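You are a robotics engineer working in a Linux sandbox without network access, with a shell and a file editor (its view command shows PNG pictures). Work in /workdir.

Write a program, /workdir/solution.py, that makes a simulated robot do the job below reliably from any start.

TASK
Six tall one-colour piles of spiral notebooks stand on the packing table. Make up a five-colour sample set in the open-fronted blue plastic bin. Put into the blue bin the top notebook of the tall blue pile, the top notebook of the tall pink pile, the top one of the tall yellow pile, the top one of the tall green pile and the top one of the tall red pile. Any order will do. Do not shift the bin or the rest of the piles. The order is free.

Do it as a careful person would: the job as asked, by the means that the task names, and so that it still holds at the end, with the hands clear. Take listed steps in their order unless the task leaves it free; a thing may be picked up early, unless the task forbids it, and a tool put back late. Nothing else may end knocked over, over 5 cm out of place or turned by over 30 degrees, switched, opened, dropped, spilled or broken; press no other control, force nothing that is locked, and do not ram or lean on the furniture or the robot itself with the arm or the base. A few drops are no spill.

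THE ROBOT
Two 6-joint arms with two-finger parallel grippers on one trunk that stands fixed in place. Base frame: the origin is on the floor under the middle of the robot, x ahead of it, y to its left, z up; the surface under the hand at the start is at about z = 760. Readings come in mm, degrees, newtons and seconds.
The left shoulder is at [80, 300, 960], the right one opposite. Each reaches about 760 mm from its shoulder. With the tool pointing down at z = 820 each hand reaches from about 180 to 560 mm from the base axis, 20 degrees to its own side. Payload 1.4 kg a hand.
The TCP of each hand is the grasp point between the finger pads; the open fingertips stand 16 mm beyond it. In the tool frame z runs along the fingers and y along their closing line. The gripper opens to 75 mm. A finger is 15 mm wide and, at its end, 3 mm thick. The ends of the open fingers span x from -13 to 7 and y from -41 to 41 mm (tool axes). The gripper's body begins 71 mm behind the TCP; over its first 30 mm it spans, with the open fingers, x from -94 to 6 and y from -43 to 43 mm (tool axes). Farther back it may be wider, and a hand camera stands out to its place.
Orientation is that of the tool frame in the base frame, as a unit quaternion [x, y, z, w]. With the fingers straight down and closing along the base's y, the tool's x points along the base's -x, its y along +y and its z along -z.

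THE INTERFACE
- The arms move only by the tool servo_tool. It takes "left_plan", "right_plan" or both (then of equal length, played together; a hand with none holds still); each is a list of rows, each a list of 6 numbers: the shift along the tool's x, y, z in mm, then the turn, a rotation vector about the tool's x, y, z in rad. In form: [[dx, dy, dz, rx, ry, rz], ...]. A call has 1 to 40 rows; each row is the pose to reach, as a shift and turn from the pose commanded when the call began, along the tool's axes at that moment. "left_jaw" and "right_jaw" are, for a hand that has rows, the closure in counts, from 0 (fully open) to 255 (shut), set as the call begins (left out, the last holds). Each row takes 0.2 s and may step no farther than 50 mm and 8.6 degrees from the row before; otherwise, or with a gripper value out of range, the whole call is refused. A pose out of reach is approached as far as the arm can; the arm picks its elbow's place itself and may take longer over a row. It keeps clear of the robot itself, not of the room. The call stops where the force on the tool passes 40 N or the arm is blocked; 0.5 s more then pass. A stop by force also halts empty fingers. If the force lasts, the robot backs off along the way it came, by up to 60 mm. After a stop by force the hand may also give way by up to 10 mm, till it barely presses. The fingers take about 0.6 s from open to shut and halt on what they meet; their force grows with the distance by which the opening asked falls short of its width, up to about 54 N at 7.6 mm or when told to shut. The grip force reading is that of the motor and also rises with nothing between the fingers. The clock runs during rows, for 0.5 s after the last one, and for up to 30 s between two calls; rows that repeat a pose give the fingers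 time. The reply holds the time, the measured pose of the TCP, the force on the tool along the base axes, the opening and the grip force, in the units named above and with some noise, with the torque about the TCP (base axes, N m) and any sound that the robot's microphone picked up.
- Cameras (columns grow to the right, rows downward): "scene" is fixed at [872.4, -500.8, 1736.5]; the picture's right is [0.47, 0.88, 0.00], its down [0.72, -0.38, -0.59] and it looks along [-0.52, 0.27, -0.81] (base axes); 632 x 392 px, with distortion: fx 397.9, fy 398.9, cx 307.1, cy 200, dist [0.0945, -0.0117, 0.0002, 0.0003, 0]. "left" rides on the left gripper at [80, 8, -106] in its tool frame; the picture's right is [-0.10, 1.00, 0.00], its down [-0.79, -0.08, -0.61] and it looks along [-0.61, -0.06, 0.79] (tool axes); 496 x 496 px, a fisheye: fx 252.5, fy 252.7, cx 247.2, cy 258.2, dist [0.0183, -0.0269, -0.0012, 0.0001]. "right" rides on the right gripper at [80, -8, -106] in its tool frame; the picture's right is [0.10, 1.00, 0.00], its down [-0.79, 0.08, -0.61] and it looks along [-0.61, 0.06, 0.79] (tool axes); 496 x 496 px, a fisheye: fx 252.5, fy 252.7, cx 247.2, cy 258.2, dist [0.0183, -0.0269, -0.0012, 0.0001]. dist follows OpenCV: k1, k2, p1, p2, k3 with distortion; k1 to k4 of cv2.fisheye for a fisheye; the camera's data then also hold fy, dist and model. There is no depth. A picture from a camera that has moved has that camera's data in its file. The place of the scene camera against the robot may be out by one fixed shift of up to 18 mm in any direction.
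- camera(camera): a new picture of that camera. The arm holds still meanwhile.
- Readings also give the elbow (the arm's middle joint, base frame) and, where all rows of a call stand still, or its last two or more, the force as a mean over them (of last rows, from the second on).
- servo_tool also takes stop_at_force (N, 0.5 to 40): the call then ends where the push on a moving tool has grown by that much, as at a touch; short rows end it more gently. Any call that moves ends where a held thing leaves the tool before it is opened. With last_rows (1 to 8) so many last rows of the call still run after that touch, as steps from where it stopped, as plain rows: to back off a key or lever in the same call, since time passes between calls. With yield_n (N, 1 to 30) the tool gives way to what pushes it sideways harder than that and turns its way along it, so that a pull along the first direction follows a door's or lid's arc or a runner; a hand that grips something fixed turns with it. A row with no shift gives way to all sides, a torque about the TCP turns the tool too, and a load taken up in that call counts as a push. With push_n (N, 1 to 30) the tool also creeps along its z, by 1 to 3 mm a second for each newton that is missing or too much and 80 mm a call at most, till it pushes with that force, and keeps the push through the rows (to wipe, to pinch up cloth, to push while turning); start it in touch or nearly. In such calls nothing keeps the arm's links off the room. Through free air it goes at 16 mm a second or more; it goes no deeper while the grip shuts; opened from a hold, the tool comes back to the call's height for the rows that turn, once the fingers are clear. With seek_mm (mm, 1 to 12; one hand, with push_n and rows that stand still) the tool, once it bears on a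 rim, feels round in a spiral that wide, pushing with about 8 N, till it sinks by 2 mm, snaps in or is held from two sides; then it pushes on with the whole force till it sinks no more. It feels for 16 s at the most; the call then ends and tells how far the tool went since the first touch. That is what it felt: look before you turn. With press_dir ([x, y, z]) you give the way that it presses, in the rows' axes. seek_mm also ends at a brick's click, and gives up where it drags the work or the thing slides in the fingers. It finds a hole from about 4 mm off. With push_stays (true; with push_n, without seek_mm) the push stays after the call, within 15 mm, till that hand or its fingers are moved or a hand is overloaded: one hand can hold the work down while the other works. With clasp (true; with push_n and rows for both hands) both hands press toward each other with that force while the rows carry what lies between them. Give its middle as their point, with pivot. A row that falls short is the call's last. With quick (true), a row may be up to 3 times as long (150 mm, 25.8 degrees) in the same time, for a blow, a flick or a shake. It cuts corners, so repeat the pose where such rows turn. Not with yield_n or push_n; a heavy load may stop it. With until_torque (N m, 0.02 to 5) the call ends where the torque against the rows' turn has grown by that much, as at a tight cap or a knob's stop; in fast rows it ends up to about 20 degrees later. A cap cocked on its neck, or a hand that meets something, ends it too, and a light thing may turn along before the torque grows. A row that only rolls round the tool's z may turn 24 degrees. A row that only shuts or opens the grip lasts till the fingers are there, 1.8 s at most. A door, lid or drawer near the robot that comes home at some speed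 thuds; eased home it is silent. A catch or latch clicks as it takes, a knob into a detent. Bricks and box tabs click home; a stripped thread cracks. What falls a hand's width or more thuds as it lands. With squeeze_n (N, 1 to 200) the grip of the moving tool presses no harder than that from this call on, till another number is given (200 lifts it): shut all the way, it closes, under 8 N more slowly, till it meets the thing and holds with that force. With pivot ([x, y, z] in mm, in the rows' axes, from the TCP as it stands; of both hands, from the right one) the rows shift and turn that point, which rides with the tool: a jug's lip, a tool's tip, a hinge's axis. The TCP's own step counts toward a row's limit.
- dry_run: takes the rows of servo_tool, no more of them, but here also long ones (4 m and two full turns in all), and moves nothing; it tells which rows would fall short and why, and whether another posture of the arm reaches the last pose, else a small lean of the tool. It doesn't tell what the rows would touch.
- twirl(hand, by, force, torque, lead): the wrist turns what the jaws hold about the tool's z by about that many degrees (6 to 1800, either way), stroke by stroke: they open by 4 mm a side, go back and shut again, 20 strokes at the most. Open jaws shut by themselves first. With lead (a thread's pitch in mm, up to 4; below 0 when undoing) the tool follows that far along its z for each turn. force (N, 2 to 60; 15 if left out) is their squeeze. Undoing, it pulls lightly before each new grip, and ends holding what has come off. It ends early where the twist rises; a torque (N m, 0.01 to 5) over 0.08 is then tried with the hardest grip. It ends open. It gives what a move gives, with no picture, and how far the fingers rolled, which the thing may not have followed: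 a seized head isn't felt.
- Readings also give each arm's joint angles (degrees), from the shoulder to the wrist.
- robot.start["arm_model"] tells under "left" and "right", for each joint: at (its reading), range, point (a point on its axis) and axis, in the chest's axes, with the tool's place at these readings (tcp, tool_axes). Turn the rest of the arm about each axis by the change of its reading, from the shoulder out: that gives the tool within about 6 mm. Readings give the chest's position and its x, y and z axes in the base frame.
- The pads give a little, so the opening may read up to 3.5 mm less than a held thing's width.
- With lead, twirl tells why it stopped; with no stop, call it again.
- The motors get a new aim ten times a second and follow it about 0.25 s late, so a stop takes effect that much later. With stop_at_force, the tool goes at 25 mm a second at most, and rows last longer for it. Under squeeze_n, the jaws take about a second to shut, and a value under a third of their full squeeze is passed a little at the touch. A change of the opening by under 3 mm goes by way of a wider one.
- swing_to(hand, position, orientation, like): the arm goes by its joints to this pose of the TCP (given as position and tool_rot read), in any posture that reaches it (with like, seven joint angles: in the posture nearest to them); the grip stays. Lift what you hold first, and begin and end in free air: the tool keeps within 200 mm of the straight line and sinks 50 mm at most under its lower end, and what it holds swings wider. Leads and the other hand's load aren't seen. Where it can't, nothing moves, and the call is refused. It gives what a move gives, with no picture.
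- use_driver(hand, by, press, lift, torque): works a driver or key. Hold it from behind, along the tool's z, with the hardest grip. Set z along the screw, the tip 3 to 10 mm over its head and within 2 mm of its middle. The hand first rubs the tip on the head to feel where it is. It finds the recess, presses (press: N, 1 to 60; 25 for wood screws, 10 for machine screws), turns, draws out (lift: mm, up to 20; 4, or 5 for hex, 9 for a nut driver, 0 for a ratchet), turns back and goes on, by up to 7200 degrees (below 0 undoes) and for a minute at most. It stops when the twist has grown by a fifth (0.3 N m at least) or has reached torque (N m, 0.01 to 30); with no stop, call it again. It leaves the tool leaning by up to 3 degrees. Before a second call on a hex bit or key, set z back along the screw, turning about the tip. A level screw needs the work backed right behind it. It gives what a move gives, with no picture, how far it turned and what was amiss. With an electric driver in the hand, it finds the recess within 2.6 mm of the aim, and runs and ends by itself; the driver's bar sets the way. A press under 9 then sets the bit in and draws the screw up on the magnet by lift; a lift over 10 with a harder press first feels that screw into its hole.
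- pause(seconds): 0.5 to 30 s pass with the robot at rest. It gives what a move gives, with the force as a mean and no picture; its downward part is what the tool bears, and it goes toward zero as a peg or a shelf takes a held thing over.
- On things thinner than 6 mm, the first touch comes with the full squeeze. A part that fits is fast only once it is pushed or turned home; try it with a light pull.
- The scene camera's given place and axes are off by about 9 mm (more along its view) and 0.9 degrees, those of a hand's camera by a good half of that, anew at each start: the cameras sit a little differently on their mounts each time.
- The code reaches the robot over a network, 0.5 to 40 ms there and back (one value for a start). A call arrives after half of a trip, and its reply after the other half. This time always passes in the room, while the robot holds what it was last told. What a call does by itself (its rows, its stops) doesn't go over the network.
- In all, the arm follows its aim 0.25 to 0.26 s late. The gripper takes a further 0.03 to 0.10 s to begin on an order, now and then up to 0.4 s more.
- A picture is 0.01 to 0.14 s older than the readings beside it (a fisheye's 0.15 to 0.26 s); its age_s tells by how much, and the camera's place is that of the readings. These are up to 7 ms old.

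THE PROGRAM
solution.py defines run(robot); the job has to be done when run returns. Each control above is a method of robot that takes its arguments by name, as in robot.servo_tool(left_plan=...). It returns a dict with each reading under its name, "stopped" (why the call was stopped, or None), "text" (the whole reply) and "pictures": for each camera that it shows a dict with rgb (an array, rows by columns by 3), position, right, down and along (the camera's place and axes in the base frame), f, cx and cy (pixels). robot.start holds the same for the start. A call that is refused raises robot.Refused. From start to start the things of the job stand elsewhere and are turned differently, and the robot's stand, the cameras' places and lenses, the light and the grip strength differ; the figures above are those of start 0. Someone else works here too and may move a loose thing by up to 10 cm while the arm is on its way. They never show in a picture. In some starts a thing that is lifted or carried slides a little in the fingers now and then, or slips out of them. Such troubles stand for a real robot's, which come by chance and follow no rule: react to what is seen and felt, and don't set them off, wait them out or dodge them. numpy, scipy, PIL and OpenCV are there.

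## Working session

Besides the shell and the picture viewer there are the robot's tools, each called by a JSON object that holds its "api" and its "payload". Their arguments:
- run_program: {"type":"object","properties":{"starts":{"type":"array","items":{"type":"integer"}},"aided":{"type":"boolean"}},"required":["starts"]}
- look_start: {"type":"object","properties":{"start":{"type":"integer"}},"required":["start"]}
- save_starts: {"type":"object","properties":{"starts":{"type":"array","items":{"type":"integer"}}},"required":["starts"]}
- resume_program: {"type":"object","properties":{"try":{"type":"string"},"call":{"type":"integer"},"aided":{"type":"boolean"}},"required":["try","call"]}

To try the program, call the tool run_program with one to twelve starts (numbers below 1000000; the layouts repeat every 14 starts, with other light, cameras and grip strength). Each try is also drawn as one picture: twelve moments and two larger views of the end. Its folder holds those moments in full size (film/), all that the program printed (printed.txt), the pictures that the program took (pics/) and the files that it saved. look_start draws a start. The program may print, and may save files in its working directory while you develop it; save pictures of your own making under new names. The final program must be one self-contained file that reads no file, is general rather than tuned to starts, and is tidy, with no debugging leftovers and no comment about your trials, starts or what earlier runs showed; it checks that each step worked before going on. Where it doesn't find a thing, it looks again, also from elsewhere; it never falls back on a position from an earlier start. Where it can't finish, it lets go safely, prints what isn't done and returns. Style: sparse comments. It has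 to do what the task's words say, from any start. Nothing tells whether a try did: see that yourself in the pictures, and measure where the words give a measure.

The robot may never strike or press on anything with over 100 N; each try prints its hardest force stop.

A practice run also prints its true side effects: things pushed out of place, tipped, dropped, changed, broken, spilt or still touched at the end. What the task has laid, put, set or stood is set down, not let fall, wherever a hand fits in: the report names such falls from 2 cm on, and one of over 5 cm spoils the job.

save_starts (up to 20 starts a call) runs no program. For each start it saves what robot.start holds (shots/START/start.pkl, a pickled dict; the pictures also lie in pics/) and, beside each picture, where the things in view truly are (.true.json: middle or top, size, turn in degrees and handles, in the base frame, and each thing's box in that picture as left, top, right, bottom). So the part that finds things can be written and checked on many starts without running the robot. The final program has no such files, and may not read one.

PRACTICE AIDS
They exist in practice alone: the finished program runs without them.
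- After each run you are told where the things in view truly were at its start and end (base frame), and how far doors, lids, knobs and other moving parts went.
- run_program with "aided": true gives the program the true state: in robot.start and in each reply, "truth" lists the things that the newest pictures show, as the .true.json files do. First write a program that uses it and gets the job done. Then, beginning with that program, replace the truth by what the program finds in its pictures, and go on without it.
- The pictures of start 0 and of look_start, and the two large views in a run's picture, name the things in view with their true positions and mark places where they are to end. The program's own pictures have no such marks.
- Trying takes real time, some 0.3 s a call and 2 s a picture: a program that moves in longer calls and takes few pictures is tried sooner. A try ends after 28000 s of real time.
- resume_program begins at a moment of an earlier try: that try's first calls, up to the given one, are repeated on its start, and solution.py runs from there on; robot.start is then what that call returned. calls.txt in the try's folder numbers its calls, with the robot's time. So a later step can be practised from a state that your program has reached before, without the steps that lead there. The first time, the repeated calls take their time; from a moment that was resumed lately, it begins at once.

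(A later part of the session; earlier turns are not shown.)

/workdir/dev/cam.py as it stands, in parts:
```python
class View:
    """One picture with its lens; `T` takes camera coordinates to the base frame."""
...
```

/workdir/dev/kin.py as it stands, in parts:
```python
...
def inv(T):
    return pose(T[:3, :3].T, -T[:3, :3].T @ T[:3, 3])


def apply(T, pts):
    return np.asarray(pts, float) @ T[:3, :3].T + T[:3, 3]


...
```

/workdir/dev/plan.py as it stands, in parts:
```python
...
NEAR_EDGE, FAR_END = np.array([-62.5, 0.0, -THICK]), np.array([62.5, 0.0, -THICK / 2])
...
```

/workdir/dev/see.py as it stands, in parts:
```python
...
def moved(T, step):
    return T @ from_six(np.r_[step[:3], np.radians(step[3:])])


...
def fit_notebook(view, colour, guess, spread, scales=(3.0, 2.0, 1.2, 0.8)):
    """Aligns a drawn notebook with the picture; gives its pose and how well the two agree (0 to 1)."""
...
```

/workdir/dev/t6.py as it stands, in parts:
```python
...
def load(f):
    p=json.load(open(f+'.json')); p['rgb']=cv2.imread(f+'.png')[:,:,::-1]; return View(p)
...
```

```bash
cd /workdir/dev && cat plan.py
```

```text
BENCH, TABLE = 760.0, 825.0
PINCH_DEPTH, FINGER_TRAVEL, LAYER = 15.5, 33.5, 10.0
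NEAR_EDGE, FAR_END = np.array([-62.5, 0.0, -THICK]), np.array([62.5, 0.0, -THICK / 2])
BOOK_BALLS = np.array([(x, y, -4, 5) for x in (-58, -20, 20, 58) for y in (-37, 0, 37)], float)
CHEST = (np.eye(4), np.array([-150.0, -420, 0]), np.array([175.0, 420, 885]))

# side: 1 with the camera away from the spiral; pitch: fingers against the cover; skew: fingers within its plane.
Grasp = namedtuple("Grasp", "side pitch skew")
# way: 1 with the foot toward the bin's back wall; swerve: off the bin's axis; face: 1 with the cover up.
Lean = namedtuple("Lean", "way swerve pitch face")
Pick = namedtuple("Pick", "above before edge under shut lifted away")
Place = namedtuple("Place", "hover low down loose lay out lying")


def hand_balls(opening):
    y = opening / 2
    finger = [(4, y + 2, 13, 3), (-10, y + 2, 13, 3), (1, y + 4, -5, 5), (-25, y + 4, -5, 5), (-1, y + 8, -25, 8),
              (-44, y + 8, -25, 8), (-1, y + 13, -42, 8), (-66, y + 13, -42, 8)]
    finger = np.array(finger + [(x, y + 21, z, 6) for x in (-88, -44, 1) for z in (-56, -68)])
    body = [(x, v, z, 8) for x in (-86, -44, -2) for v in (-37, 37) for z in (-79, -97)]
    behind = [(-44, 0, -115, 37), (-44, 0, -166, 42), (80, 0, -106, 26), (48, 0, -122, 15), (15, 0, -135, 15)]
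    return np.vstack([finger, finger * [1, -1, 1, 1], body, behind])


OPEN_HAND, SHUT_HAND = hand_balls(75), hand_balls(THICK)


def carried(T, balls):
    return np.column_stack([apply(T, balls[:, :3]), balls[:, 3]])


def room(kin, tools, balls, boxes):
    """The least distance in mm from the hand and wrist to any box over these tool poses."""
    every = []
    for T in tools:
        q = kin.inverse(T)
        if q is None:
            return -90.0
        _, elbow, pitch, wrist, across, _ = kin.frames(q)
        joints = [pitch, 0.75 * pitch + 0.25 * elbow, wrist - 35 * across, wrist - 70 * across]
        every += [carried(T, balls), np.column_stack([joints, [42, 38, 38, 38]])]
    every, least = np.vstack(every), np.inf
    for frame, low, high in boxes:
        p = apply(inv(frame), every[:, :3])
        d = np.maximum(low - p, p - high)
        least = min(least, (np.linalg.norm(np.maximum(d, 0), axis=1) + np.minimum(d.max(1), 0) - every[:, 3]).min())
    return least


def bin_block(bin_, spare):
    return bin_, np.array([-118 - spare, -75 - spare, -50]), np.array([118 + spare, 75 + spare, BIN_TALL])


def bin_sides(bin_):
    spans = [((-118, 69.5, -50), (150, 130, BIN_TALL)), ((-118, -130, -50), (150, -69.5, BIN_TALL)),
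             ((111, -75, -50), (170, 75, BIN_TALL)), ((99, -75, 105), (170, 75, BIN_TALL)),
             ((-135, -75, -50), (-110, 75, BIN_LIP))]
    return [(bin_, np.array(low), np.array(high)) for low, high in spans]


def table_boxes(books):
    """Keep-out boxes for the piles, for the table under them and for whatever stands beyond the row's ends."""
    books = [levelled(T) for T in books]
    boxes = [(T, np.array([-62.5, -45, -300]), np.array([100, 55, 2])) for T in books]
    order = sorted(books, key=lambda T: apply(inv(books[0]), T[:3, 3])[1])
    for T, s in ((order[0], -1), (order[-1], 1)):
        for near, beside, top in ((-55, 75, 30), (-165, 185, 30)):
            ends = sorted([s * beside, s * 600])
            boxes.append((T, np.array([near, ends[0], -300]), np.array([200, ends[1], top])))
    middle = order[len(order) // 2]
    return boxes + [(middle, np.array([-165, -900, -300]), np.array([600, 900, TABLE - middle[2, 3]]))]


def hold(grasp):
    """The tool in the frame of the notebook that it holds."""
    R = turn(UP, grasp.skew) @ np.array([grasp.side * LEFT, grasp.side * UP, AHEAD]).T
    lead = max(R[0] @ corner for corner in ((6, 0, 16), (-10, 0, 16)))
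    at_edge = np.array([-62.5, 4 + 20 * grasp.side, -THICK / 2])
    return pose(R, at_edge + R[:, 2] * (PINCH_DEPTH - lead) / R[0, 2])


def pick_poses(book, grasp):
    """The lower finger goes under the overhang, tips the notebook up about its far edge and pinches it."""
    tipped, grip = spin(LEFT, grasp.pitch, NEAR_EDGE), hold(grasp)
    under = shift(0, 0, -5) @ tipped @ shift(0, 0, FINGER_TRAVEL) @ grip
    raised = np.radians(grasp.pitch + 4)
    shut = shift(LENGTH * (1 - np.cos(raised)), 0, LENGTH * np.sin(raised)) @ tipped @ grip
    return Pick(*[book @ T for T in (shift(-50, 0, 80) @ under, shift(-38, 0, 0) @ under, shift(-20, 0, 0) @ under,
                                     under, shut, shift(-8, 0, 22) @ shut, shift(-60, 0, 55) @ shut)])


def pick_cost(kin, book, grasp, boxes):
    poses = pick_poses(book, grasp)
    reach = min(kin.margin(T) for T in poses)
    if reach < 2:
        return np.inf
    space = min(room(kin, [poses.above, poses.before], OPEN_HAND, boxes),
                room(kin, [poses.under], OPEN_HAND[OPEN_HAND[:, 2] < -20], boxes))
    return np.inf if space < 0 else 0.5 * max(0, 12 - reach) + 0.4 * max(0, 15 - space)


def place_poses(kin, bin_, stack, grip, lean, boxes):
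    """Stands the notebook on its far end in the bin, then lets its near end down on the lower finger.

    `stack` holds the notebooks that lie there, in the bin's frame. Gives the poses and a cost.
    """
    flip = spin(AHEAD, 0 if lean.face > 0 else 180)
    ahead = (76 if lean.way > 0 else 80) - 0.7 * abs(lean.swerve)
    level = BIN_FLOOR + LAYER * len(stack)
    if stack:
        ahead = min(ahead, lean.way * stack[-1][0, 3] + 52)
    lying = shift(lean.way * (ahead - 62.5), 0, level) @ spin(UP, (0 if lean.way > 0 else 180) + lean.swerve)
    foot = bin_ @ lying @ shift(62.5, 0, 0)

    def leaning(pitch, height):
        return foot @ shift(0, 0, height + 4) @ spin(LEFT, pitch) @ flip @ shift(*-FAR_END) @ grip

    def centring(T, limit):
        return bin_[:3, 1] * np.clip(-apply(inv(bin_) @ T, [-44, 0, -61])[1], -limit, limit)

    aside = centring(leaning(lean.pitch, 0), 12 * max(0, 1 - abs(lean.swerve) / 15))
    down, low = shift(*aside) @ leaning(lean.pitch, 0), shift(*aside / 2) @ leaning(lean.pitch, 35)
    reach = min(kin.margin(down), kin.margin(low))
    if reach < 2:
        return None, np.inf
    hovers = [shift(*-15 * foot[:3, 0]) @ leaning(lean.pitch - flatter, BIN_TALL - level + 22)
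              for flatter in (0, 8, 16, 24, 32)]
    hover = max(hovers, key=lambda T: min(kin.margin(T), 12))
    entry = [between(hover, low, share) for share in (0, 0.25, 0.5, 0.75, 1)] + [down]
    reach = min(reach, *[kin.margin(T) for T in entry[:4]])
    if reach < 2:
        return None, np.inf
    axis, _, normal = (foot @ spin(LEFT, lean.pitch))[:3, :3].T
    loose = shift(*8 * axis + centring(down, 8)) @ down
    boxes = boxes + bin_sides(bin_)
    space = min(room(kin, entry, np.vstack([SHUT_HAND, carried(inv(grip), BOOK_BALLS)]), boxes),
                room(kin, [loose], OPEN_HAND, boxes) - 3)
    if space < 4:
        return None, np.inf

    def near_end(pitch):
        return (foot @ spin(LEFT, pitch))[:3, 0] * -LENGTH

    lay, out, drop = [], [shift(*-38 * axis) @ loose], near_end(lean.pitch - 15)[2]
    for pitch in np.arange(lean.pitch - 20, 7, -5):
        end = near_end(pitch)
        overlap = np.clip((end[2] - 14) / -axis[2], 8, 22)
        T = shift(*end - near_end(lean.pitch) + FINGER_TRAVEL * normal + (overlap - PINCH_DEPTH) * axis) @ down
        T = shift(*centring(T, 14)) @ T
        free = shift(*-(overlap + 14) * axis) @ T
        risen = shift(0, 0, max(10, bin_[2, 3] + BIN_TALL + 15 - free[2, 3])) @ free
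        if min(kin.margin(P) for P in (T, free, risen)) < 2 or room(kin, [T, free, risen], OPEN_HAND, boxes) < 13:
            break
        lay, out, drop = lay + [T], [free, risen], end[2]
    cost = 0.5 * max(0, 12 - reach) + 0.6 * max(0, 14 - space) + 0.06 * drop
    lying = shift(*aside @ bin_[:3, :3]) @ lying @ shift(0, 0, 6) @ flip @ shift(0, 0, 4)
    return Place(hover, low, down, loose, lay, out + [hover], lying), cost


GRASPS = sorted((0.2 * abs(pitch - 25) + 0.15 * abs(skew) + 0.003 * skew ** 2, Grasp(side, pitch, skew))
                for side, pitch, skew in product((1, -1), (15, 20, 25, 30, 35), (0, 10, -10, 20, -20, 30, -30)))
LEANS = sorted((0.15 * abs(swerve) + 0.06 * abs(pitch - 58) + 3 * (face < 0), Lean(way, swerve, pitch, face))
               for way, swerve, pitch, face in product((1, -1), (0, 8, -8, 16, -16, 24, -24),
                                                       (42, 50, 58, 66, 74, 82), (1, -1)))


def best_place(kin, bin_, stack, grip, boxes, limit=np.inf):
    best = None, None, limit
    for base, lean in LEANS:
        if base >= best[2]:
            break
        poses, cost = place_poses(kin, bin_, stack, grip, lean, boxes)
        if base + cost < best[2]:
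            best = lean, poses, base + cost
    return best


def route(kin, start, goal, balls, boxes):
    """A path through joint space, arched as much as it takes to stay clear."""
    a, b = kin.inverse(start), kin.inverse(goal)
    if a is None or b is None:
        return None
    needed = min(25, room(kin, [start, goal], balls, boxes) - 2)
    for arch in (0, 5, 10, 16, 24, 32):
        def joints(share):
            q = a + (b - a) * share + np.sin(np.pi * share) * np.array([0, -arch, 0, 0, 0, 0])
            return np.clip(q, kin.LOW + 1, kin.HIGH - 1)

        path = [kin.forward(joints(share)) for share in np.linspace(0, 1, 25)]
        if room(kin, path, balls, boxes) >= needed:
            steps = np.array([gap(A, B) for A, B in zip(path, path[1:])]).max(0)
            rows = int(np.ceil(1.5 * 24 * max(steps[0] / 42, steps[1] / 7.5))) + 1
            t = np.arange(1, rows + 1) / rows
            return [kin.forward(joints(share)) for share in t * t * (3 - 2 * t)]
    return None
```

```bash
cd /workdir/dev && cat arm.py job.py dbg.py build.sh
```

```text
class Setback(Exception):
    """A step did not work out."""


class Arm:
    """Follows `aim`, the commanded pose, and `now`, the measured one; the soft joints keep the two apart."""

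    def __init__(self, robot, side):
        self.robot, self.side, self.kin = robot, side, Kinematics(side)
        self.note(robot.start)
        self.aim = self.now
        self.camera = HandCamera(robot.start["pictures"][side], self.now)
        self.camera.view(robot.start["pictures"][side], self.now, self.opening)
        self.rest = self.kin.forward(np.array([30 if side == "left" else -30, -5, 95, 60, 0, 0]))

    def note(self, reply):
        self.now, self.opening = reading(reply, self.side), reply[self.side + "_finger_gap"]

    def holds(self):
        return 5.5 < self.opening < 11

    def play(self, poses, jaw=None):
        for first in range(0, len(poses), 40):
            part = poses[first:first + 40]
            order = {self.side + "_plan": [six(inv(self.aim) @ T).tolist() for T in part]}
            if jaw is not None:
                order[self.side + "_jaw"] = jaw
            reply = self.robot.servo_tool(**order)
            self.note(reply)
            self.aim = self.now if reply["stopped"] or gap(part[-1], self.now)[0] > 45 else part[-1]
            if reply["stopped"]:
                raise Setback(f"the {self.side} arm stopped: {reply['stopped']}")

    def grip(self, jaw, rows=4):
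        self.play([self.aim] * rows, jaw)

    def glide(self, *goals, step=20.0):
        """Straight lines through the goals, allowing for the present lag."""
        twist, lag = self.aim[:3, :3] @ self.now[:3, :3].T, self.aim[:3, 3] - self.now[:3, 3]
        lag *= min(1, 22 / max(np.linalg.norm(lag), 1))
        path = [self.aim]
        for goal in goals:
            start, end = path[-1], pose(twist @ goal[:3, :3], goal[:3, 3] + lag)
            far, angle = gap(start, end)
            rows = int(max(far / step, angle / 5)) + 1
            path += [between(start, end, (i + 1) / rows) for i in range(rows)]
        self.play(path[1:] + path[-1:])

    def settle(self, goal, within, step=20.0):
        for _ in range(5):
            far, angle = gap(self.now, goal)
            if far < within and angle < within:
                return
            self.glide(goal, step=step)
        if gap(self.now, goal)[0] > within + 6:
            raise Setback(f"the {self.side} arm does not get where it should")

    def travel(self, goal, balls, boxes):
        path = route(self.kin, self.aim, goal, balls, boxes)
        if path is None:
            self.glide(shift(0, 0, 40) @ self.now)
            path = route(self.kin, self.aim, goal, balls, boxes)
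        if path is None:
            raise Setback(f"the {self.side} arm has no clear way")
        self.play(path + path[-1:])

    def look(self):
        picture = self.robot.camera(camera=self.side)["pictures"][self.side]
        self.now = View(picture).T @ inv(self.camera.given)
        return self.camera.view(picture, self.now, self.opening)


PILE_TOP = 910.0


def side_by_side(A, B):
    x, y, _ = apply(inv(A), B[:3, 3])
    return 70 < abs(y) < 560 and abs(x) < 25 + 0.12 * abs(y) and gap(levelled(A), levelled(B))[1] < 21


def pile_candidates(view):
    """For each colour the likely top notebooks, best first; those that stand in one row count more."""
    found = {c: notebook_places(view, c, (550, 0), 700, [PILE_TOP], range(-90, 91, 10), 3) for c in HUES}

    def merit(colour, score, T):
        beside = [max([s for s, other in found[c] if side_by_side(T, other)], default=0) for c in HUES if c != colour]
        return score + 0.3 * sum(beside)

    return {c: sorted([(merit(c, s, T), T) for s, T in found[c]], key=lambda f: -f[0]) for c in HUES}


def notebook_near(view, colour, guess, radius):
    x, y, z = guess[:3, 3]
    headings = heading_of(guess) + np.array([-10, 0, 10])
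    places = notebook_places(view, colour, (x, y), radius, z + np.array([-28, -14, 0, 14, 28]), headings, 3)
    fits = [fit_notebook(view, colour, T, [30, 30, 30, 5, 5, 10]) for _, T in places]
    return max(fits, key=lambda fit: fit[1], default=(guess, 0.0))


def standing(bin_):
    return pose(turn(UP, heading_of(bin_)), [bin_[0, 3], bin_[1, 3], BENCH])


class Job:
    def __init__(self, robot):
        self.robot = robot
        self.arms = [Arm(robot, "left"), Arm(robot, "right")]
        self.active = None
        self.bin, self.books, self.stack = None, {}, []

    def scene(self):
        return View(self.robot.camera(camera="scene")["pictures"]["scene"])

    def boxes(self):
        return table_boxes(self.books.values()) + [CHEST]

    def travel(self, arm, goal, grip=None):
        if self.active not in (None, arm):
            self.travel(self.active, self.active.rest)
        self.active = arm
        balls = OPEN_HAND if grip is None else np.vstack([SHUT_HAND, carried(inv(grip), BOOK_BALLS)])
        arm.travel(goal, balls, self.boxes() + [bin_block(self.bin, 20)])

    def survey(self):
        view = View(self.robot.start["pictures"]["scene"])
        self.bin = standing(find_bin(view, BENCH, [60, 60, 10, 1, 1, 40])[0])
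        self.candidates = pile_candidates(view)
        self.books = {c: f[0][1] for c, f in self.candidates.items() if f and f[0][0] > 1.0}
        for arm in self.arms:
            arm.glide(shift(0, 0, 90) @ arm.now)
            self.travel(arm, arm.rest)
            self.active = None

    def choose(self, book):
        """The arm and grasp that suit both this notebook and the bin best."""
        boxes, places = self.boxes(), {}
        best, least = None, np.inf
        for (base, grasp), arm in product(GRASPS, self.arms):
            base += 1.5 * (self.active not in (None, arm))
            if base >= least:
                continue
            cost = base + pick_cost(arm.kin, book, grasp, boxes + [bin_block(self.bin, 20)])
            key = arm, grasp.side, grasp.skew
            if cost < least and key not in places:
                places[key] = best_place(arm.kin, self.bin, self.stack, hold(grasp), boxes, least - base)
            if cost < least and places[key][0] and cost + places[key][2] < least:
                best, least = (arm, grasp), cost + places[key][2]
        if best is None:
            raise Setback("no arm reaches both the notebook and the bin")
        return best

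    def approach(self, colour):
        for _ in range(3):
            guess = self.books[colour]
            arm, grasp = self.choose(guess)
            self.travel(arm, pick_poses(guess, grasp).above)
            view = arm.look()
            book, score = notebook_near(view, colour, guess, 60)
            note("above", colour, arm.side, grasp, score, offset(guess, book))
            if score < 0.5:
                raise Setback("the notebook is not where it seemed to be")
            self.books[colour] = levelled(book)
            for other in HUES.keys() - self.books.keys():
                T, score = notebook_near(view, other, levelled(book), 250)
                note("other", other, score, T[:3, 3])
                if score > 0.55 and side_by_side(book, T):
                    self.books[other] = levelled(T)
            if gap(guess, book)[0] < 50 and pick_cost(arm.kin, book, grasp, [bin_block(self.bin, 10)]) < 7:
                return arm, grasp, book
        raise Setback("no steady view of the notebook")

    def pick(self, colour):
        arm, grasp, book = self.approach(colour)
        for stage, within in (("before", 4), ("edge", 2), ("under", 1.5)):
            goal = getattr(pick_poses(book, grasp), stage)
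            arm.settle(goal, within, step=20 if stage == "before" else 8)
            seen, score = fit_notebook(arm.look(), colour, book, [10, 10, 10, 3, 3, 4])
            note(stage, score, offset(book, seen), offset(goal, arm.now))
            if score < 0.55:
                raise Setback("lost sight of the notebook")
            book = seen
        poses = pick_poses(book, grasp)
        arm.settle(poses.under, 2, step=8)
        arm.settle(poses.shut, 3, step=8)
        arm.grip(255)
        note("gap", arm.opening)
        if not arm.holds():
            raise Setback("the pinch missed")
        arm.glide(poses.lifted, poses.away, step=15)
        held(arm, "away")
        return arm, hold(grasp)

    def see_bin(self, view, guess):
        blue = bin_blue(view)
        T, met = fit_bin(view, blue, guess, [30, 30, 12, 3, 3, 8])
        note("bin", met, bin_agreement(view, blue, T), offset(guess, T))
        if met < 0.8:
            T, _ = find_bin(view, BENCH, [60, 60, 12, 3, 3, 40])
            T, met = fit_bin(view, blue, T, [30, 30, 12, 3, 3, 8])
            note("bin again", met, bin_agreement(view, blue, T), offset(guess, T))
        return T

    def place(self, arm, grip, colour):
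        lean, poses, _ = best_place(arm.kin, self.bin, self.stack, grip, self.boxes())
        note(lean, len(poses.lay))
        self.travel(arm, poses.hover, grip)
        bin_ = self.see_bin(arm.look(), self.bin)
        self.bin = standing(bin_)
        poses, cost = place_poses(arm.kin, bin_, self.stack, grip, lean, self.boxes())
        if poses is None:
            lean, poses, cost = best_place(arm.kin, bin_, self.stack, grip, self.boxes())
        note(lean, cost)
        arm.settle(poses.hover, 6)
        arm.settle(poses.low, 5)
        bin_ = self.see_bin(arm.look(), bin_)
        poses = place_poses(arm.kin, bin_, self.stack, grip, lean, self.boxes())[0] or poses
        arm.settle(shift(0, 0, 12) @ poses.down, 3, step=10)
        arm.settle(poses.down, 3, step=6)
        held(arm, "down")
        arm.grip(200, 1)
        arm.settle(poses.loose, 3)
        arm.grip(0, 3)
        note("opened", offset(poses.loose, arm.now))
        if poses.lay:
            arm.glide(*poses.lay, step=8)
            note("laid", offset(poses.lay[-1], arm.now))
        arm.glide(*poses.out, step=15)
        view = arm.look()
        bin_ = self.see_bin(view, bin_)
        T, score = notebook_near(view, colour, bin_ @ poses.lying, 40)
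        note("lying", score, offset(poses.lying, inv(bin_) @ T), poses.lying[:3, 3], len(poses.lay))
        self.stack.append(poses.lying)


def run(robot):
    job = Job(robot)
    job.survey()
    left = list(HUES)
    while left:
        colour = next(c for c in left if c in job.books)
        left.remove(colour)
        arm, grip = job.pick(colour)
        job.place(arm, grip, colour)
    job.travel(job.active, job.active.rest)


import pickle, traceback, time
np.set_printoptions(precision=1, suppress=True, linewidth=200)
LOG = []; WALL=[0,0]; T0=time.time()
def note(*a):
    print(file=open('notes.txt','a'), *[('%.2f' % x if isinstance(x, float) else tuple(x) if isinstance(x, tuple) else x) for x in a], flush=True)
def held(arm, tag):
    arm.look(); r = LOG[-1][1]
    for u in r.get('truth', []):
        if u['name'] == 'spiral notebook' and u['tilt'] > 10: note('  true', tag, u['centre'], u['tilt'], u['foot_top_z'], apply(inv(arm.now), u['centre']))
class Spy:
    def __init__(self, robot): self.robot, self.start, self.Refused = robot, robot.start, robot.Refused
    def servo_tool(self, **k):
        t=time.time(); r = self.robot.servo_tool(**k); WALL[0]+=time.time()-t; LOG.append(('move', {a: b for a, b in r.items() if a != 'pictures'}))
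        for a in r:
            if 'reach' in a or 'sound' in a or 'heard' in a: note('!!', r['t'], a, r[a])
        if r['stopped']: note('!! STOP', r['t'], r['stopped'])
        return r
    def camera(self, **k):
        t=time.time(); r = self.robot.camera(**k); WALL[1]+=time.time()-t; LOG.append(('look', r))
        for u in r.get('truth', []):
            if u['name'] == 'parts bin':
                key = (u['centre'], u['yaw'])
                if key != getattr(self, 'bin', None): note('  true bin', key)
                self.bin = key
        return r
_run = run
def run(robot):
    try: _run(Spy(robot))
    except Exception: traceback.print_exc(file=__import__('sys').stdout)
    note('wall', time.time()-T0, WALL, time.process_time())
    pickle.dump([('start', robot.start)] + LOG, open('log.pkl', 'wb'))
cd /workdir/dev
if [ "$1" = final ]; then cat kin.py cam.py see.py plan.py arm.py job.py | python3 strip.py > ../solution.py
else cat kin.py cam.py see.py plan.py arm.py job.py dbg.py > ../solution.py; fi
```

```bash
cd /workdir/dev && cat util.py t14.py t15.py t16.py replay.py show.py mont.py; ls ../runs; nproc; free -g
```

```text
import pickle, json, sys
from mont import mont
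np.set_printoptions(precision=1,suppress=True,linewidth=200)
def box_edges(size):
    s=np.array(size)/2; E=[]
    for ax in range(3):
        o=[i for i in range(3) if i!=ax]
        for a in (-1,1):
            for b in (-1,1):
                p=np.zeros(3); p[o[0]]=a*s[o[0]]; p[o[1]]=b*s[o[1]]; q=p.copy(); p[ax]=-s[ax]; q[ax]=s[ax]; E.append((p,q))
    return E
def draw(im,view,T,edges,col,k=1):
    for p,q in edges:
        uv=(view.project(apply(T,np.linspace(p,q,12)))+0.5)*k-0.5
        cv2.polylines(im,[np.round(np.clip(uv,-1e4,1e4)*16).astype(np.int32)],False,col,1,cv2.LINE_AA,4)
def big(view,k): return cv2.resize(view.rgb[:,:,::-1],None,fx=k,fy=k,interpolation=cv2.INTER_CUBIC)
def truthT(t): return pose(turn(UP,t['yaw']),t['centre'])
def loadpic(f):
    p=json.load(open(f+'.json')); p['rgb']=cv2.imread(f+'.png')[:,:,::-1].copy(); return p
BOOK_E=[(np.array(a)+[0,3,-4],np.array(b)+[0,3,-4]) for a,b in box_edges([125,76,8])]
def BIN_E(): return [(w[i-1],w[i]) for w in bin_walls()[:4] for i in range(4)]
def truth(i):
    th=json.load(open(f'../shots/{i}/pics/000_scene.true.json'))['things']
    b=[t for t in th if t['name']=='parts bin'][0]
    nb=[t for t in th if t['name']=='spiral notebook'][:5]
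    B={c:pose(turn(UP,t['yaw']-90),np.array(t['centre'])+[0,0,4]) for c,t in zip(['blue','pink','yellow','red','green'],nb)}
    return B,pose(turn(UP,b['yaw']+90),b['centre'][:2]+[760])
LAY=[0,1,2,3,5,6,7,8,9,10,12,13]
exec(open('kin.py').read()+open('cam.py').read()+open('see.py').read()+open('plan.py').read()+open('util.py').read())
from scipy.optimize import least_squares
for run in ['008_start0','008_start1','008_start7','007_start3']:
    obs=pickle.load(open('../tmp/obs_%s.pkl'%run,'rb')); L=pickle.load(open('../runs/%s/log.pkl'%run,'rb')); B,Tb=truth(int(run.split('start')[1]))
    best={}
    for o in obs:
        if o['what']=='bin':
            t=[u for u in L[o['i']][1]['truth'] if u['name']=='parts bin']
            if not t: continue
            W=pose(turn(UP,t[0]['yaw']+90),t[0]['centre'][:2]+[760])
            if o['score']<0.64 or gap(W,o['T'])[1]>12 or gap(W,o['T'])[0]>50: continue
        else:
            W=B[o['what']]
            if o['score']<0.7 or gap(W,o['T'])[0]>70: continue
        k=(o['i'],o['what'])
        if k not in best or best[k]['score']<o['score']: best[k]=dict(o,W=W)
    for side in ('left','right'):
        O=[o for o in best.values() if o['side']==side]
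        if not O: continue
        kin=Kinematics(side)
        for o in O: o['q']=kin.inverse(o['tool']); o['rel']=inv(o['tool'])@o['T']
        def res(x,model,raw=False):
            out=[]
            for o in O:
                q=o['q']+x[:6]
                if model>=1:
                    sh,el,pi,wr,ac,T=kin.frames(o['q']); out_=turn(UP,q[0])[:,0]
                    q=q+np.array([0,x[6]*((wr-sh)@out_)/400,x[7]*((wr-el)@out_)/300,x[8]*((T[:3,3]-pi)@out_)/200,0,0])
                T=kin.forward(q)@(moved(np.eye(4),x[9:15]) if model>=2 else np.eye(4))@o['rel']
                up=shift(0,0,60) if o['what']=='bin' else np.eye(4)
                e=offset(o['W']@up,T@up); out.append(e if raw else e/([3,3,3,1.5,1.5,1] if o['what']=='bin' else [2,2,2,3,3,1]))
            return np.array(out) if raw else np.r_[np.ravel(out),x[:9]/4,x[9:12]/3,x[12:]/0.7]
        print(run,side,len(O),'raw rms',np.sqrt((res(np.zeros(15),0,True)**2).mean(0)))
        for m in (0,1,2):
            x=least_squares(res,np.zeros(15),args=(m,),loss='soft_l1').x; r=res(x,m,True)
            print('   model',m,x,'rms',np.sqrt((r**2).mean(0)),'max',abs(r).max(0))
exec(open('kin.py').read()+open('cam.py').read()+open('see.py').read()+open('plan.py').read()+open('util.py').read())
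def views(run):
    obs=pickle.load(open('../tmp/obs_%s.pkl'%run,'rb')); L=pickle.load(open('../runs/%s/log.pkl'%run,'rb')); best={}
    for o in obs:
        k=(o['i'],o['what'])
        if k not in best or best[k]['score']<o['score']: best[k]=o
    for o in best.values():
        v=View(L[o['i']][1]['pictures'][o['side']]); v.T=o['tool']@o['mount']; v.free=o['free'].astype(np.float32); o['view']=v
    return list(best.values())
def crop(v,T,Ts,k=2.5,w=90):
    im=big(v,k)
    for t,c in Ts: draw(im,v,t,BOOK_E,c,k)
    u=np.clip(v.project(apply(T,[-20,0,0])),w,496-w); a=(np.r_[u-w,u+w]*k).astype(int); return im[a[1]:a[3],a[0]:a[2]]
if __name__=='__main__':
    ims=[]
    for run,c in [('008_start0','red'),('008_start7','red'),('008_start1','green')]:
        O=[o for o in views(run) if o['what']==c and o['T'][2,3]>860][-4:]
        for o in O: ims.append(crop(o['view'],o['T'],[(o['T'],(255,255,0))])); print(run,o['i'],'%.2f'%o['score'],o['T'][:3,3],apply(o['T'],NEAR_EDGE))
    mont(ims,4,'../tmp/a.png')
__name__='x'; exec(open('t15.py').read())
D=[]
for run in ['008_start0','008_start1','008_start7','007_start3']:
    V=views(run)
    for c in HUES:
        O=[o for o in V if o['what']==c and o['T'][2,3]>860 and (o['score']>0.5 or o['i']==162 and run=='008_start0')]
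        O=[o for o in O if np.linalg.norm(o['T'][:3,3]-o['tool'][:3,3])<190][-4:]
        if run=='008_start0' and c=='red': O=O[1:]
        if O: D.append((run,c,[(o['view'],o['T'],o['tool']) for o in O]))
pickle.dump([(r,c,[(v.__dict__,T,t) for v,T,t in O]) for r,c,O in D],open('../tmp/picks.pkl','wb')); print([(r,c,len(O)) for r,c,O in D])
ims=[]
for r,c,O in D:
    if (r,c) in [('008_start0','red'),('008_start1','green'),('008_start0','yellow'),('008_start0','green')]:
        for v,T,_ in O[1:3]:
            t=tint(v,*HUES[c]); w=View.__new__(View); w.__dict__=dict(v.__dict__); w.rgb=np.dstack([np.clip(t*1.3,0,255).astype(np.uint8)]*3); ims.append(crop(w,O[0][1],[(O[0][1],(255,255,0))]))
mont(ims,4,'../tmp/a.png')
import pickle,glob,sys,os
def replay(run, hook=None, src=None):
    d=glob.glob('/workdir/runs/%s*'%run)[0]; L=pickle.load(open(d+'/log.pkl','rb'))
    code=open(src or d+'/solution.py').read(); G={}
    os.chdir('/workdir/tmp'); exec(code,G); G['note']=lambda *a:None
    class R:
        start=L[0][1]; Refused=RuntimeError; i=0
        def nxt(s,k):
            s.i+=1
            if s.i>=len(L) or L[s.i][0]!=k: raise EOFError(s.i)
            return L[s.i][1]
        def servo_tool(s,**k): return s.nxt('move')
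        def camera(s,**k): return s.nxt('look')
    r=R()
    if hook: hook(G,r)
    try: G['_run'](G['Spy'](r))
    except Exception as e: print('end',repr(e))
    os.chdir('/workdir/dev'); return G,L
if __name__=='__main__':
  for run in sys.argv[1:]:
    obs=[]
    def hook(G,r):
        last={}
        look=G['Arm'].look
        def l2(s):
            v=look(s); v.tool=s.now.copy(); v.side=s.side; v.i=r.i; return v
        G['Arm'].look=l2
        for name in ('fit_notebook','fit_bin'):
            def wrap(f,name):
                def g(view,c,guess,*a):
                    T,sc=f(view,c,guess,*a)
                    if hasattr(view,'tool'): obs.append(dict(i=view.i,side=view.side,tool=view.tool,what=c if name=='fit_notebook' else 'bin',guess=guess,T=T,score=sc,mount=G['inv'](view.tool)@view.T,free=view.free>0.5))
                    return T,sc
                return g
            G[name]=wrap(G[name],name)
    replay(run,hook); pickle.dump(obs,open('/workdir/tmp/obs_%s.pkl'%run,'wb')); print(run,len(obs))
import sys,glob
exec(open('kin.py').read()+open('cam.py').read()+open('see.py').read()+open('plan.py').read()+open('util.py').read())
d=glob.glob('../runs/%s*'%sys.argv[1])[0]; L=pickle.load(open(d+'/log.pkl','rb'))
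a,b=int(sys.argv[2]),int(sys.argv[3]); side=sys.argv[4]
for i in range(a,min(b+1,len(L))):
    k,r=L[i]
    if k=='move': print(i,r['t'],r[side+'_position'],'F',r[side+'_ft_force'],r[side+'_finger_gap'],np.round(r[side+'_joint angles']),r['stopped'] or '')
    else: print(i,k)
import sys,cv2,numpy as np
def mont(ims,cols,out,k=1.0):
    h=max(i.shape[0] for i in ims); w=max(i.shape[1] for i in ims)
    ims=[cv2.copyMakeBorder(i,0,h-i.shape[0],0,w-i.shape[1],cv2.BORDER_CONSTANT) for i in ims]
    while len(ims)%cols: ims.append(np.zeros_like(ims[0]))
    m=np.vstack([np.hstack(ims[i:i+cols]) for i in range(0,len(ims),cols)])
    if k!=1: m=cv2.resize(m,None,fx=k,fy=k,interpolation=cv2.INTER_AREA if k<1 else cv2.INTER_CUBIC)
    cv2.imwrite(out,m)
if __name__=='__main__':
    mont([cv2.imread(f) for f in sys.argv[4:]],int(sys.argv[2]),sys.argv[1],float(sys.argv[3]))
002_start3
003_start3
004_start3
005_start3
006_start3
007_start3
008_start0
008_start1
008_start7
2
               total        used        free      shared  buff/cache   available
Mem:               3           0           3           0           0           3
Swap:              0           0           0
```

```bash
cd /workdir && ls runs/008_start0 runs/008_start0/film; cat runs/008_start0/notes.txt | head -80; ls shots | head -40
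```

```text
runs/008_start0:
calls.txt
film
film.png
log.pkl
notes.txt
pics
printed.txt
solution.py

runs/008_start0/film:
00_0s.png
01_21s.png
02_32s.png
03_52s.png
04_70s.png
05_89s.png
06_104s.png
07_129s.png
08_156s.png
09_188s.png
10_217s.png
11_245s.png
  true bin ([425.0, 8.0, 822.0], -159.0)
above blue right (1, 25, 0) 0.83 [-19.2 -20.1  24.2   0.   -3.4   2.7]
before 0.89 [ 2.8 -6.3 -2.5 -1.7  0.  -0.6] [ 1.7  3.9 -1.6 -0.7 -0.2  0.4]
edge 0.82 [ 0.7  0.6 -1.6 -0.7 -0.4  0.2] [ 0.4  0.4  1.8  0.3  0.1 -0.1]
under 0.82 [-3.   1.9 -1.   0.2  0.1 -0.2] [ 1.1  2.   1.5  0.  -0.1 -0.3]
gap 7.80
  true away [393.0, -486.0, 972.0] 38 [929.0, 1016.0] [ -6.6 -31.5  86.4]
(-1, -8, 66, 1) 1
bin 0.78 0.91 [-16.5  -4.3  -5.    1.2  -0.3   4.1]
bin again 0.78 0.91 [-16.5  -4.4  -5.    1.3  -0.2   4.3]
(-1, -8, 66, 1) 5.40
bin 0.83 0.91 [-8.6  1.2 10.3  3.9  2.3 -1.8]
  true down [412.0, 56.0, 821.0] 62 [763.0, 880.0] [-16.9 -13.   72.9]
opened [-0.6  3.8  0.5 -0.3 -0.3 -0.4]
laid [ 0.7  3.2  0.2 -0.1  0.1 -0.1]
  true bin ([425.0, 9.0, 822.0], -160.0)
bin 0.76 0.93 [ 8.6  7.2 -8.1 -0.8 -1.2 -0.7]
bin again 0.76 0.93 [ 8.5  7.1 -8.3 -1.  -1.1 -0.7]
lying 0.61 [24.9 -7.  -1.1 -0.5  6.5 -4.7] [-11.9  -5.6  14. ] 1
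above pink right (-1, 25, 10) 0.73 [-20.1 -16.8  21.9  -1.1  -6.3   2.3]
before 0.81 [-7.5 -2.5 -0.3  0.8  3.   0.5] [ 2.5  0.5  1.1  0.2  0.5 -0.1]
edge 0.81 [ 2.4  1.9  0.1  0.1 -0.1  0.5] [-0.1  0.6  1.1 -0.4 -0.1 -0.1]
under 0.78 [ 1.1  0.3 -1.6 -0.2 -0.2 -0.5] [ 1.3  0.3  1.  -0.1  0.2  0.3]
gap 7.80
  true away [464.0, -418.0, 988.0] 26 [954.0, 1022.0] [-9.5 15.8 87. ]
(-1, 0, 58, -1) 0
bin 0.75 0.92 [-1.4 -2.1 -7.3  2.8 -2.5 -1.9]
bin again 0.77 0.92 [-1.5 -2.1 -7.1  3.1 -2.7 -2.1]
(-1, 0, 58, -1) 5.35
bin 0.65 0.90 [-6.6  4.  11.3  1.5  4.   0.7]
bin again 0.66 0.89 [-7.2  4.4 10.1  0.7  5.5  0.4]
  true down [409.0, 36.0, 827.0] 127 [773.0, 881.0] [ 4.5 -7.9 67.5]
opened [ 0.4 -1.3  1.1 -0.4  0.1  0.4]
bin 0.80 0.76 [11.   7.9  0.6  0.5 -3.2 -0.6]
bin again 0.79 0.76 [11.1  7.9  0.7  0.5 -3.2 -0.7]
lying 0.56 [  16.2    5.     7.3 -174.8  -12.2    2.3] [ -1.4 -12.   16. ] 0
above yellow right (-1, 25, 10) 0.77 [-24.4 -13.7  12.5   1.5  -5.7   2.7]
before 0.84 [-7.6  0.3 -3.   2.   2.6  0.8] [ 0.9  0.3 -0.2 -0.   0.3  0. ]
edge 0.81 [ 4.1 -0.2  1.5  0.1 -0.5 -0.2] [ 0.7 -0.5  1.  -0.4  0.2  0.2]
under 0.78 [ 4.4 -0.5 -2.1 -0.2 -0.1 -1. ] [-0.7  1.   0.9 -0.1 -0.2  0.3]
gap 7.90
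  true away [403.0, 18.0, 778.0] 179 [770.0, 785.0] [-174.2  342.1 -141.6]
  true away [540.0, -338.0, 981.0] 25 [947.0, 1014.0] [-5.4 15.4 85.4]
(-1, 0, 66, -1) 2
bin 0.65 0.73 [ 1.8  4.  -6.3  0.2  0.4  3.3]
bin again 0.66 0.74 [ 3.   3.6 -4.8  1.4 -0.9  2.1]
(-1, 0, 66, -1) 5.01
bin 0.84 0.74 [-8.5  1.9 12.9  3.9  0.5 -2.3]
  true down [403.0, 18.0, 778.0] 179 [770.0, 785.0] [ 29.6 -45.9 120.2]
  true down [406.0, 30.0, 845.0] 116 [785.0, 904.0] [  6.7 -10.1  67. ]
opened [-1.4 -0.5 -1.1 -0.  -0.4 -0.1]
laid [-0.8  4.3 -4.5  0.3 -0.8  0.1]
bin 0.73 0.74 [ 7.7  6.8 -4.8 -1.1  0.5  0.3]
bin again 0.73 0.74 [ 7.7  6.8 -5.  -1.2  0.5  0.2]
lying 0.61 [  14.     4.1   -4.7 -172.    -4.9   -3.6] [  9.1 -12.   26. ] 2
above green right (-1, 25, 10) 0.78 [-22.4  -7.2  30.1  -2.5  -4.4   3.4]
before 0.73 [-3.6  1.4  1.6  0.4  0.2 -0.3] [ 0.4 -0.9  0.   0.2  0.   0.1]
edge 0.72 [ 0.3 -2.6 -2.2 -0.   0.2 -0.1] [-0.7  0.4  0.4 -0.3 -0.2  0.2]
under 0.68 [-1.1 -0.1 -0.1 -0.2 -0.1 -0.1] [-0.1 -0.3  1.7 -0.2 -0.2 -0.1]
gap 7.80
  true away [403.0, 18.0, 778.0] 179 [770.0, 785.0] [ -70.5  341.  -144.7]
  true away [408.0, 8.0, 788.0] 179 [781.0, 796.0] [ -65.8  327.9 -139.1]
  true away [627.0, -240.0, 993.0] 26 [958.0, 1028.0] [-6.8 16.3 86.4]
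(-1, -8, 58, -1) 0
bin 0.79 0.68 [ 3.9  3.2 -0.6  3.4 -1.8 -2.7]
bin again 0.79 0.68 [ 3.9  3.2 -0.4  3.7 -1.8 -2.7]
(-1, -8, 58, -1) 5.22
bin 0.69 0.75 [-9.6 -1.6  5.8  1.1  1.3  0.8]
bin again 0.65 0.74 [-10.   -1.7   5.4   0.8   1.7   0.7]
  true down [403.0, 19.0, 778.0] 179 [770.0, 785.0] [ 43.4 -46.6 122.4]
  true down [409.0, 11.0, 788.0] 178 [781.0, 796.0] [ 36.4 -49.  110.3]
  true down [416.0, 21.0, 850.0] 125 [790.0, 910.0] [14.3 -8.7 67. ]
opened [-1.5  1.9  0.6 -0.2 -0.3 -0.1]
bin 0.76 0.73 [ 5.2  6.2 -1.1 -0.  -0.  -0.1]
bin again 0.75 0.73 [ 5.2  6.3 -1.1 -0.1 -0.  -0.1]
lying 0.60 [  24.6   -1.     1.1 -173.5    1.1   -1.5] [19.6 -5.6 36. ] 0
above red right (-1, 20, 20) 0.79 [-27.4 -10.3  41.7   1.1  -2.9   3.3]
above red right (-1, 25, 30) 0.70 [ 4.5 -2.1  6.1  0.4 -3.5 -0.5]
before 0.60 [ 17.1  23.6 -10.6  -0.7  -0.4  -3.2] [ 1.8  3.1  2.3 -0.3  0.  -0.4]
edge 0.00 [0. 0. 0. 0. 0. 0.] [ 0.3 -1.   1.1  0.1  0.1  0.2]
0
1
10
12
13
2
3
5
6
7
8
9
```

View /workdir/runs/008_start0/film.png

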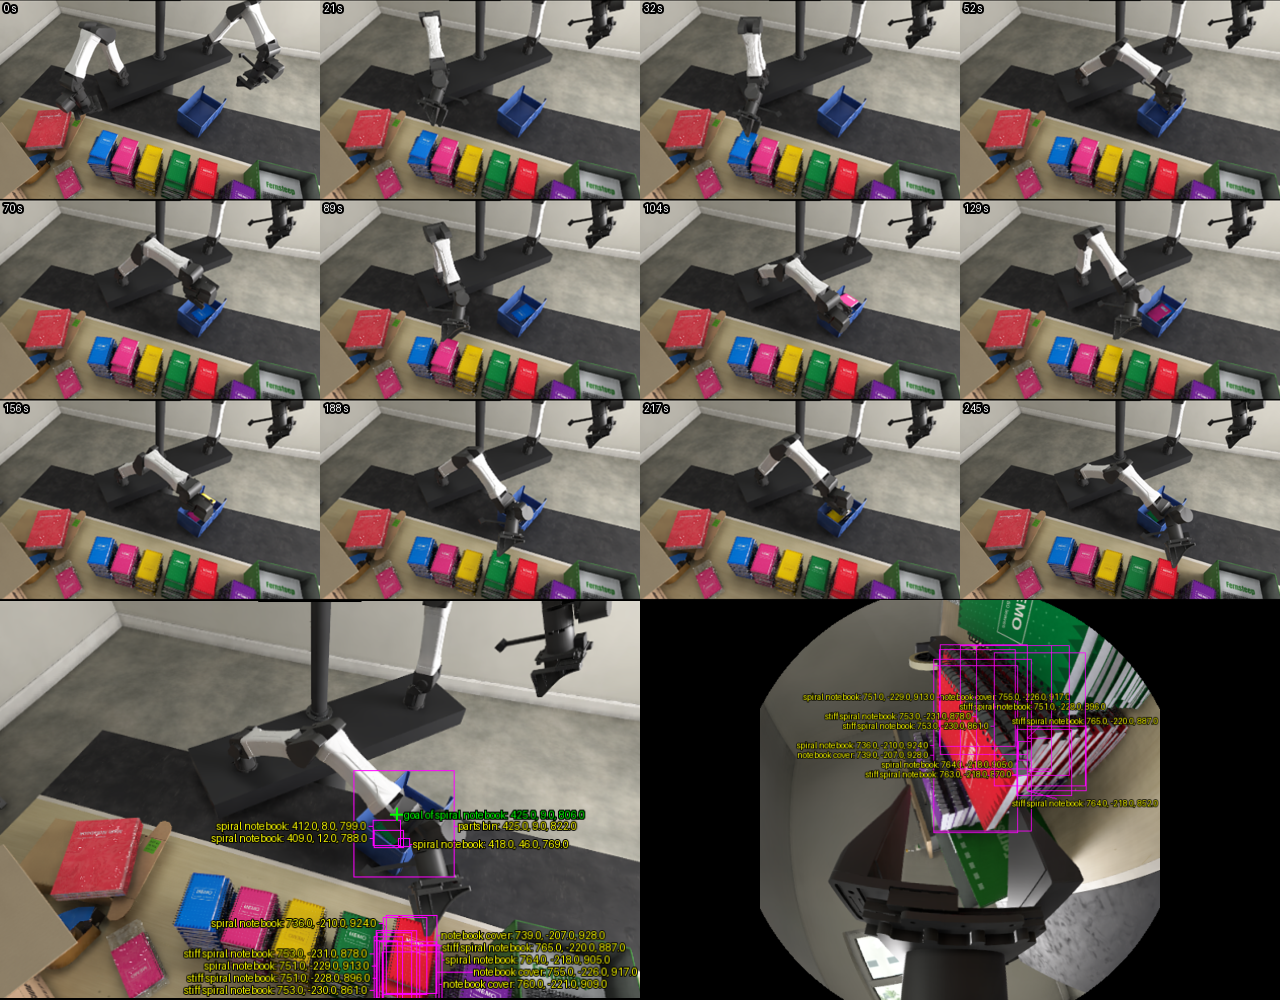

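```bash
cd /workdir/dev && cat > t17.py <<'EOF'
import sys,time
exec(open('kin.py').read()+open('cam.py').read()+open(sys.argv[1] if len(sys.argv)>1 else 'see.py').read()+open('plan.py').read()+open('util.py').read())
D=pickle.load(open('../tmp/picks.pkl','rb')); rng=np.random.default_rng(0)
def mk(d):
    v=View.__new__(View); v.__dict__=dict(d); return v
t0=time.time(); n=0; S=[]; J=[]
for r,c,O in D:
    ref=O[0][1]; line='%s %-6s'%(r[-6:],c); prev=None
    for k,(d,_,tool) in enumerate(O[1:]):
        v=mk(d); P=[]; sc=[]
        for j in range(4):
            g=moved(ref,rng.normal(size=6)*[4,4,3,1.5,1.5,1.5]*(j>0))
            T,s=fit_notebook(v,c,g,[10,10,10,3,3,4]); P.append(apply(inv(ref)@T,NEAR_EDGE)-NEAR_EDGE); sc.append(s); n+=1
            if j==0: first=T
        P=np.array(P); sp=np.linalg.norm(P-np.median(P,0),axis=1).max(); S.append(sp)
        if k==2: J.append(np.median(P,0))
        line+=' | %.2f %5.1f %5.1f %5.1f ±%4.1f'%(np.median(sc),*np.median(P,0),sp)
        if sc[0]>0.65: ref=first
    print(line)
print('spread median %.1f 90%% %.1f max %.1f'%(np.median(S),np.percentile(S,90),max(S)),'edge->under rms',np.sqrt(np.mean(np.square(J),0)),'s/fit %.2f'%((time.time()-t0)/n))
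EOF
python3 t17.py
```

```text
start0 blue   | 0.89   2.8  -5.9  -2.5 ± 0.0 | 0.82   0.8   0.3  -2.0 ±28.1 | 0.82  -3.0   2.1  -0.9 ± 9.3
start0 pink   | 0.81  -7.8  -2.9   3.0 ± 0.0 | 0.81   2.4   1.4   0.0 ± 0.0 | 0.78   1.1   0.8  -1.8 ± 0.0
start0 yellow | 0.84  -7.9  -0.4  -0.2 ± 8.5 | 0.81   4.2   0.0   0.9 ± 0.0 | 0.78   4.4   0.6  -2.3 ± 0.0
start0 green  | 0.73  -3.7   1.7   1.8 ± 0.3 | 0.71   0.3  -2.5  -2.0 ±26.0 | 0.68  -1.1   0.0  -0.2 ± 0.1
start0 red    | 0.71   2.2   0.7  -4.1 ±31.1 | 0.00   0.6  -0.0   0.7 ± 5.8
start1 blue   | 0.88   2.6  -2.3   3.2 ± 0.1 | 0.83   0.5  -3.7   0.4 ± 0.1 | 0.82  -2.6   1.1   1.7 ±16.8
start1 pink   | 0.87   4.3  -5.0   1.6 ± 0.1 | 0.84   0.3  -1.2   0.5 ± 0.0 | 0.84  -1.8   1.3   1.7 ± 0.0
start1 yellow | 0.87  -1.4   4.8   0.0 ± 0.0 | 0.85   0.1   0.1  -0.7 ± 0.1 | 0.80  -1.1  -0.7  -0.4 ±29.2
start1 green  | 0.82  10.0   5.1  -4.2 ±24.2 | 0.71  -5.3  -2.5  -0.6 ± 0.1 | 0.71   7.0  -2.3   0.6 ±28.9
start1 red    | 0.88   1.9   0.9  -3.1 ± 7.9 | 0.86   0.8  -0.8  -0.5 ± 7.4 | 0.83  -0.6  -1.7  -0.4 ±26.6
start7 blue   | 0.87  -2.2   0.2  -3.0 ±11.2 | 0.84   3.0   2.0  -1.2 ± 0.0 | 0.83  -2.2   0.4  -0.1 ± 7.3
start7 pink   | 0.82  -8.1   1.7   1.1 ± 0.0 | 0.78   2.1   2.9  -1.2 ±27.8 | 0.76  -0.8  -1.3  -0.5 ± 0.0
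start7 yellow | 0.85  -5.0   1.4  -0.2 ±11.8 | 0.84  -0.2   1.0  -1.3 ± 0.0 | 0.78  -0.4   0.7  -1.2 ± 0.0
start7 green  | 0.86  -0.6  -4.8  -4.0 ± 7.0 | 0.84  -0.6   0.6  -0.8 ± 0.0 | 0.83  -1.4   1.3  -1.1 ± 0.0
start7 red    | 0.84  -1.5  -4.0  -1.1 ± 0.0 | 0.83  -0.4  -1.2  -0.9 ± 0.1 | 0.80   6.0  -2.0  -1.0 ± 0.0
start3 blue   | 0.85   4.4   3.7  -0.2 ± 0.0 | 0.79   3.5   4.3  -2.4 ±10.3 | 0.70  -1.5  -1.1  -0.1 ± 0.1
start3 pink   | 0.90   1.0  -0.9  -3.6 ± 0.0 | 0.88   1.7   0.0   1.7 ± 0.0 | 0.87  -0.7  -0.2  -0.5 ± 8.1
start3 yellow | 0.95  -2.8  -3.3   1.6 ± 0.0 | 0.93   1.0   1.7  -0.5 ± 0.0 | 0.92  -1.1   0.3   0.8 ± 0.0
start3 green  | 0.87   1.5  -2.6   0.4 ± 0.0 | 0.84  -0.1  -1.0  -0.5 ± 0.0 | 0.83  -1.2   1.6   0.7 ± 0.0
start3 red    | 0.91   2.3  -5.7  -1.6 ±35.9 | 0.88  -0.5   1.2   0.4 ± 0.0 | 0.88  -0.8   0.3   0.7 ± 0.0
spread median 0.1 90% 26.8 max 35.9 edge->under rms [2.7 1.2 1.1] s/fit 0.39
```

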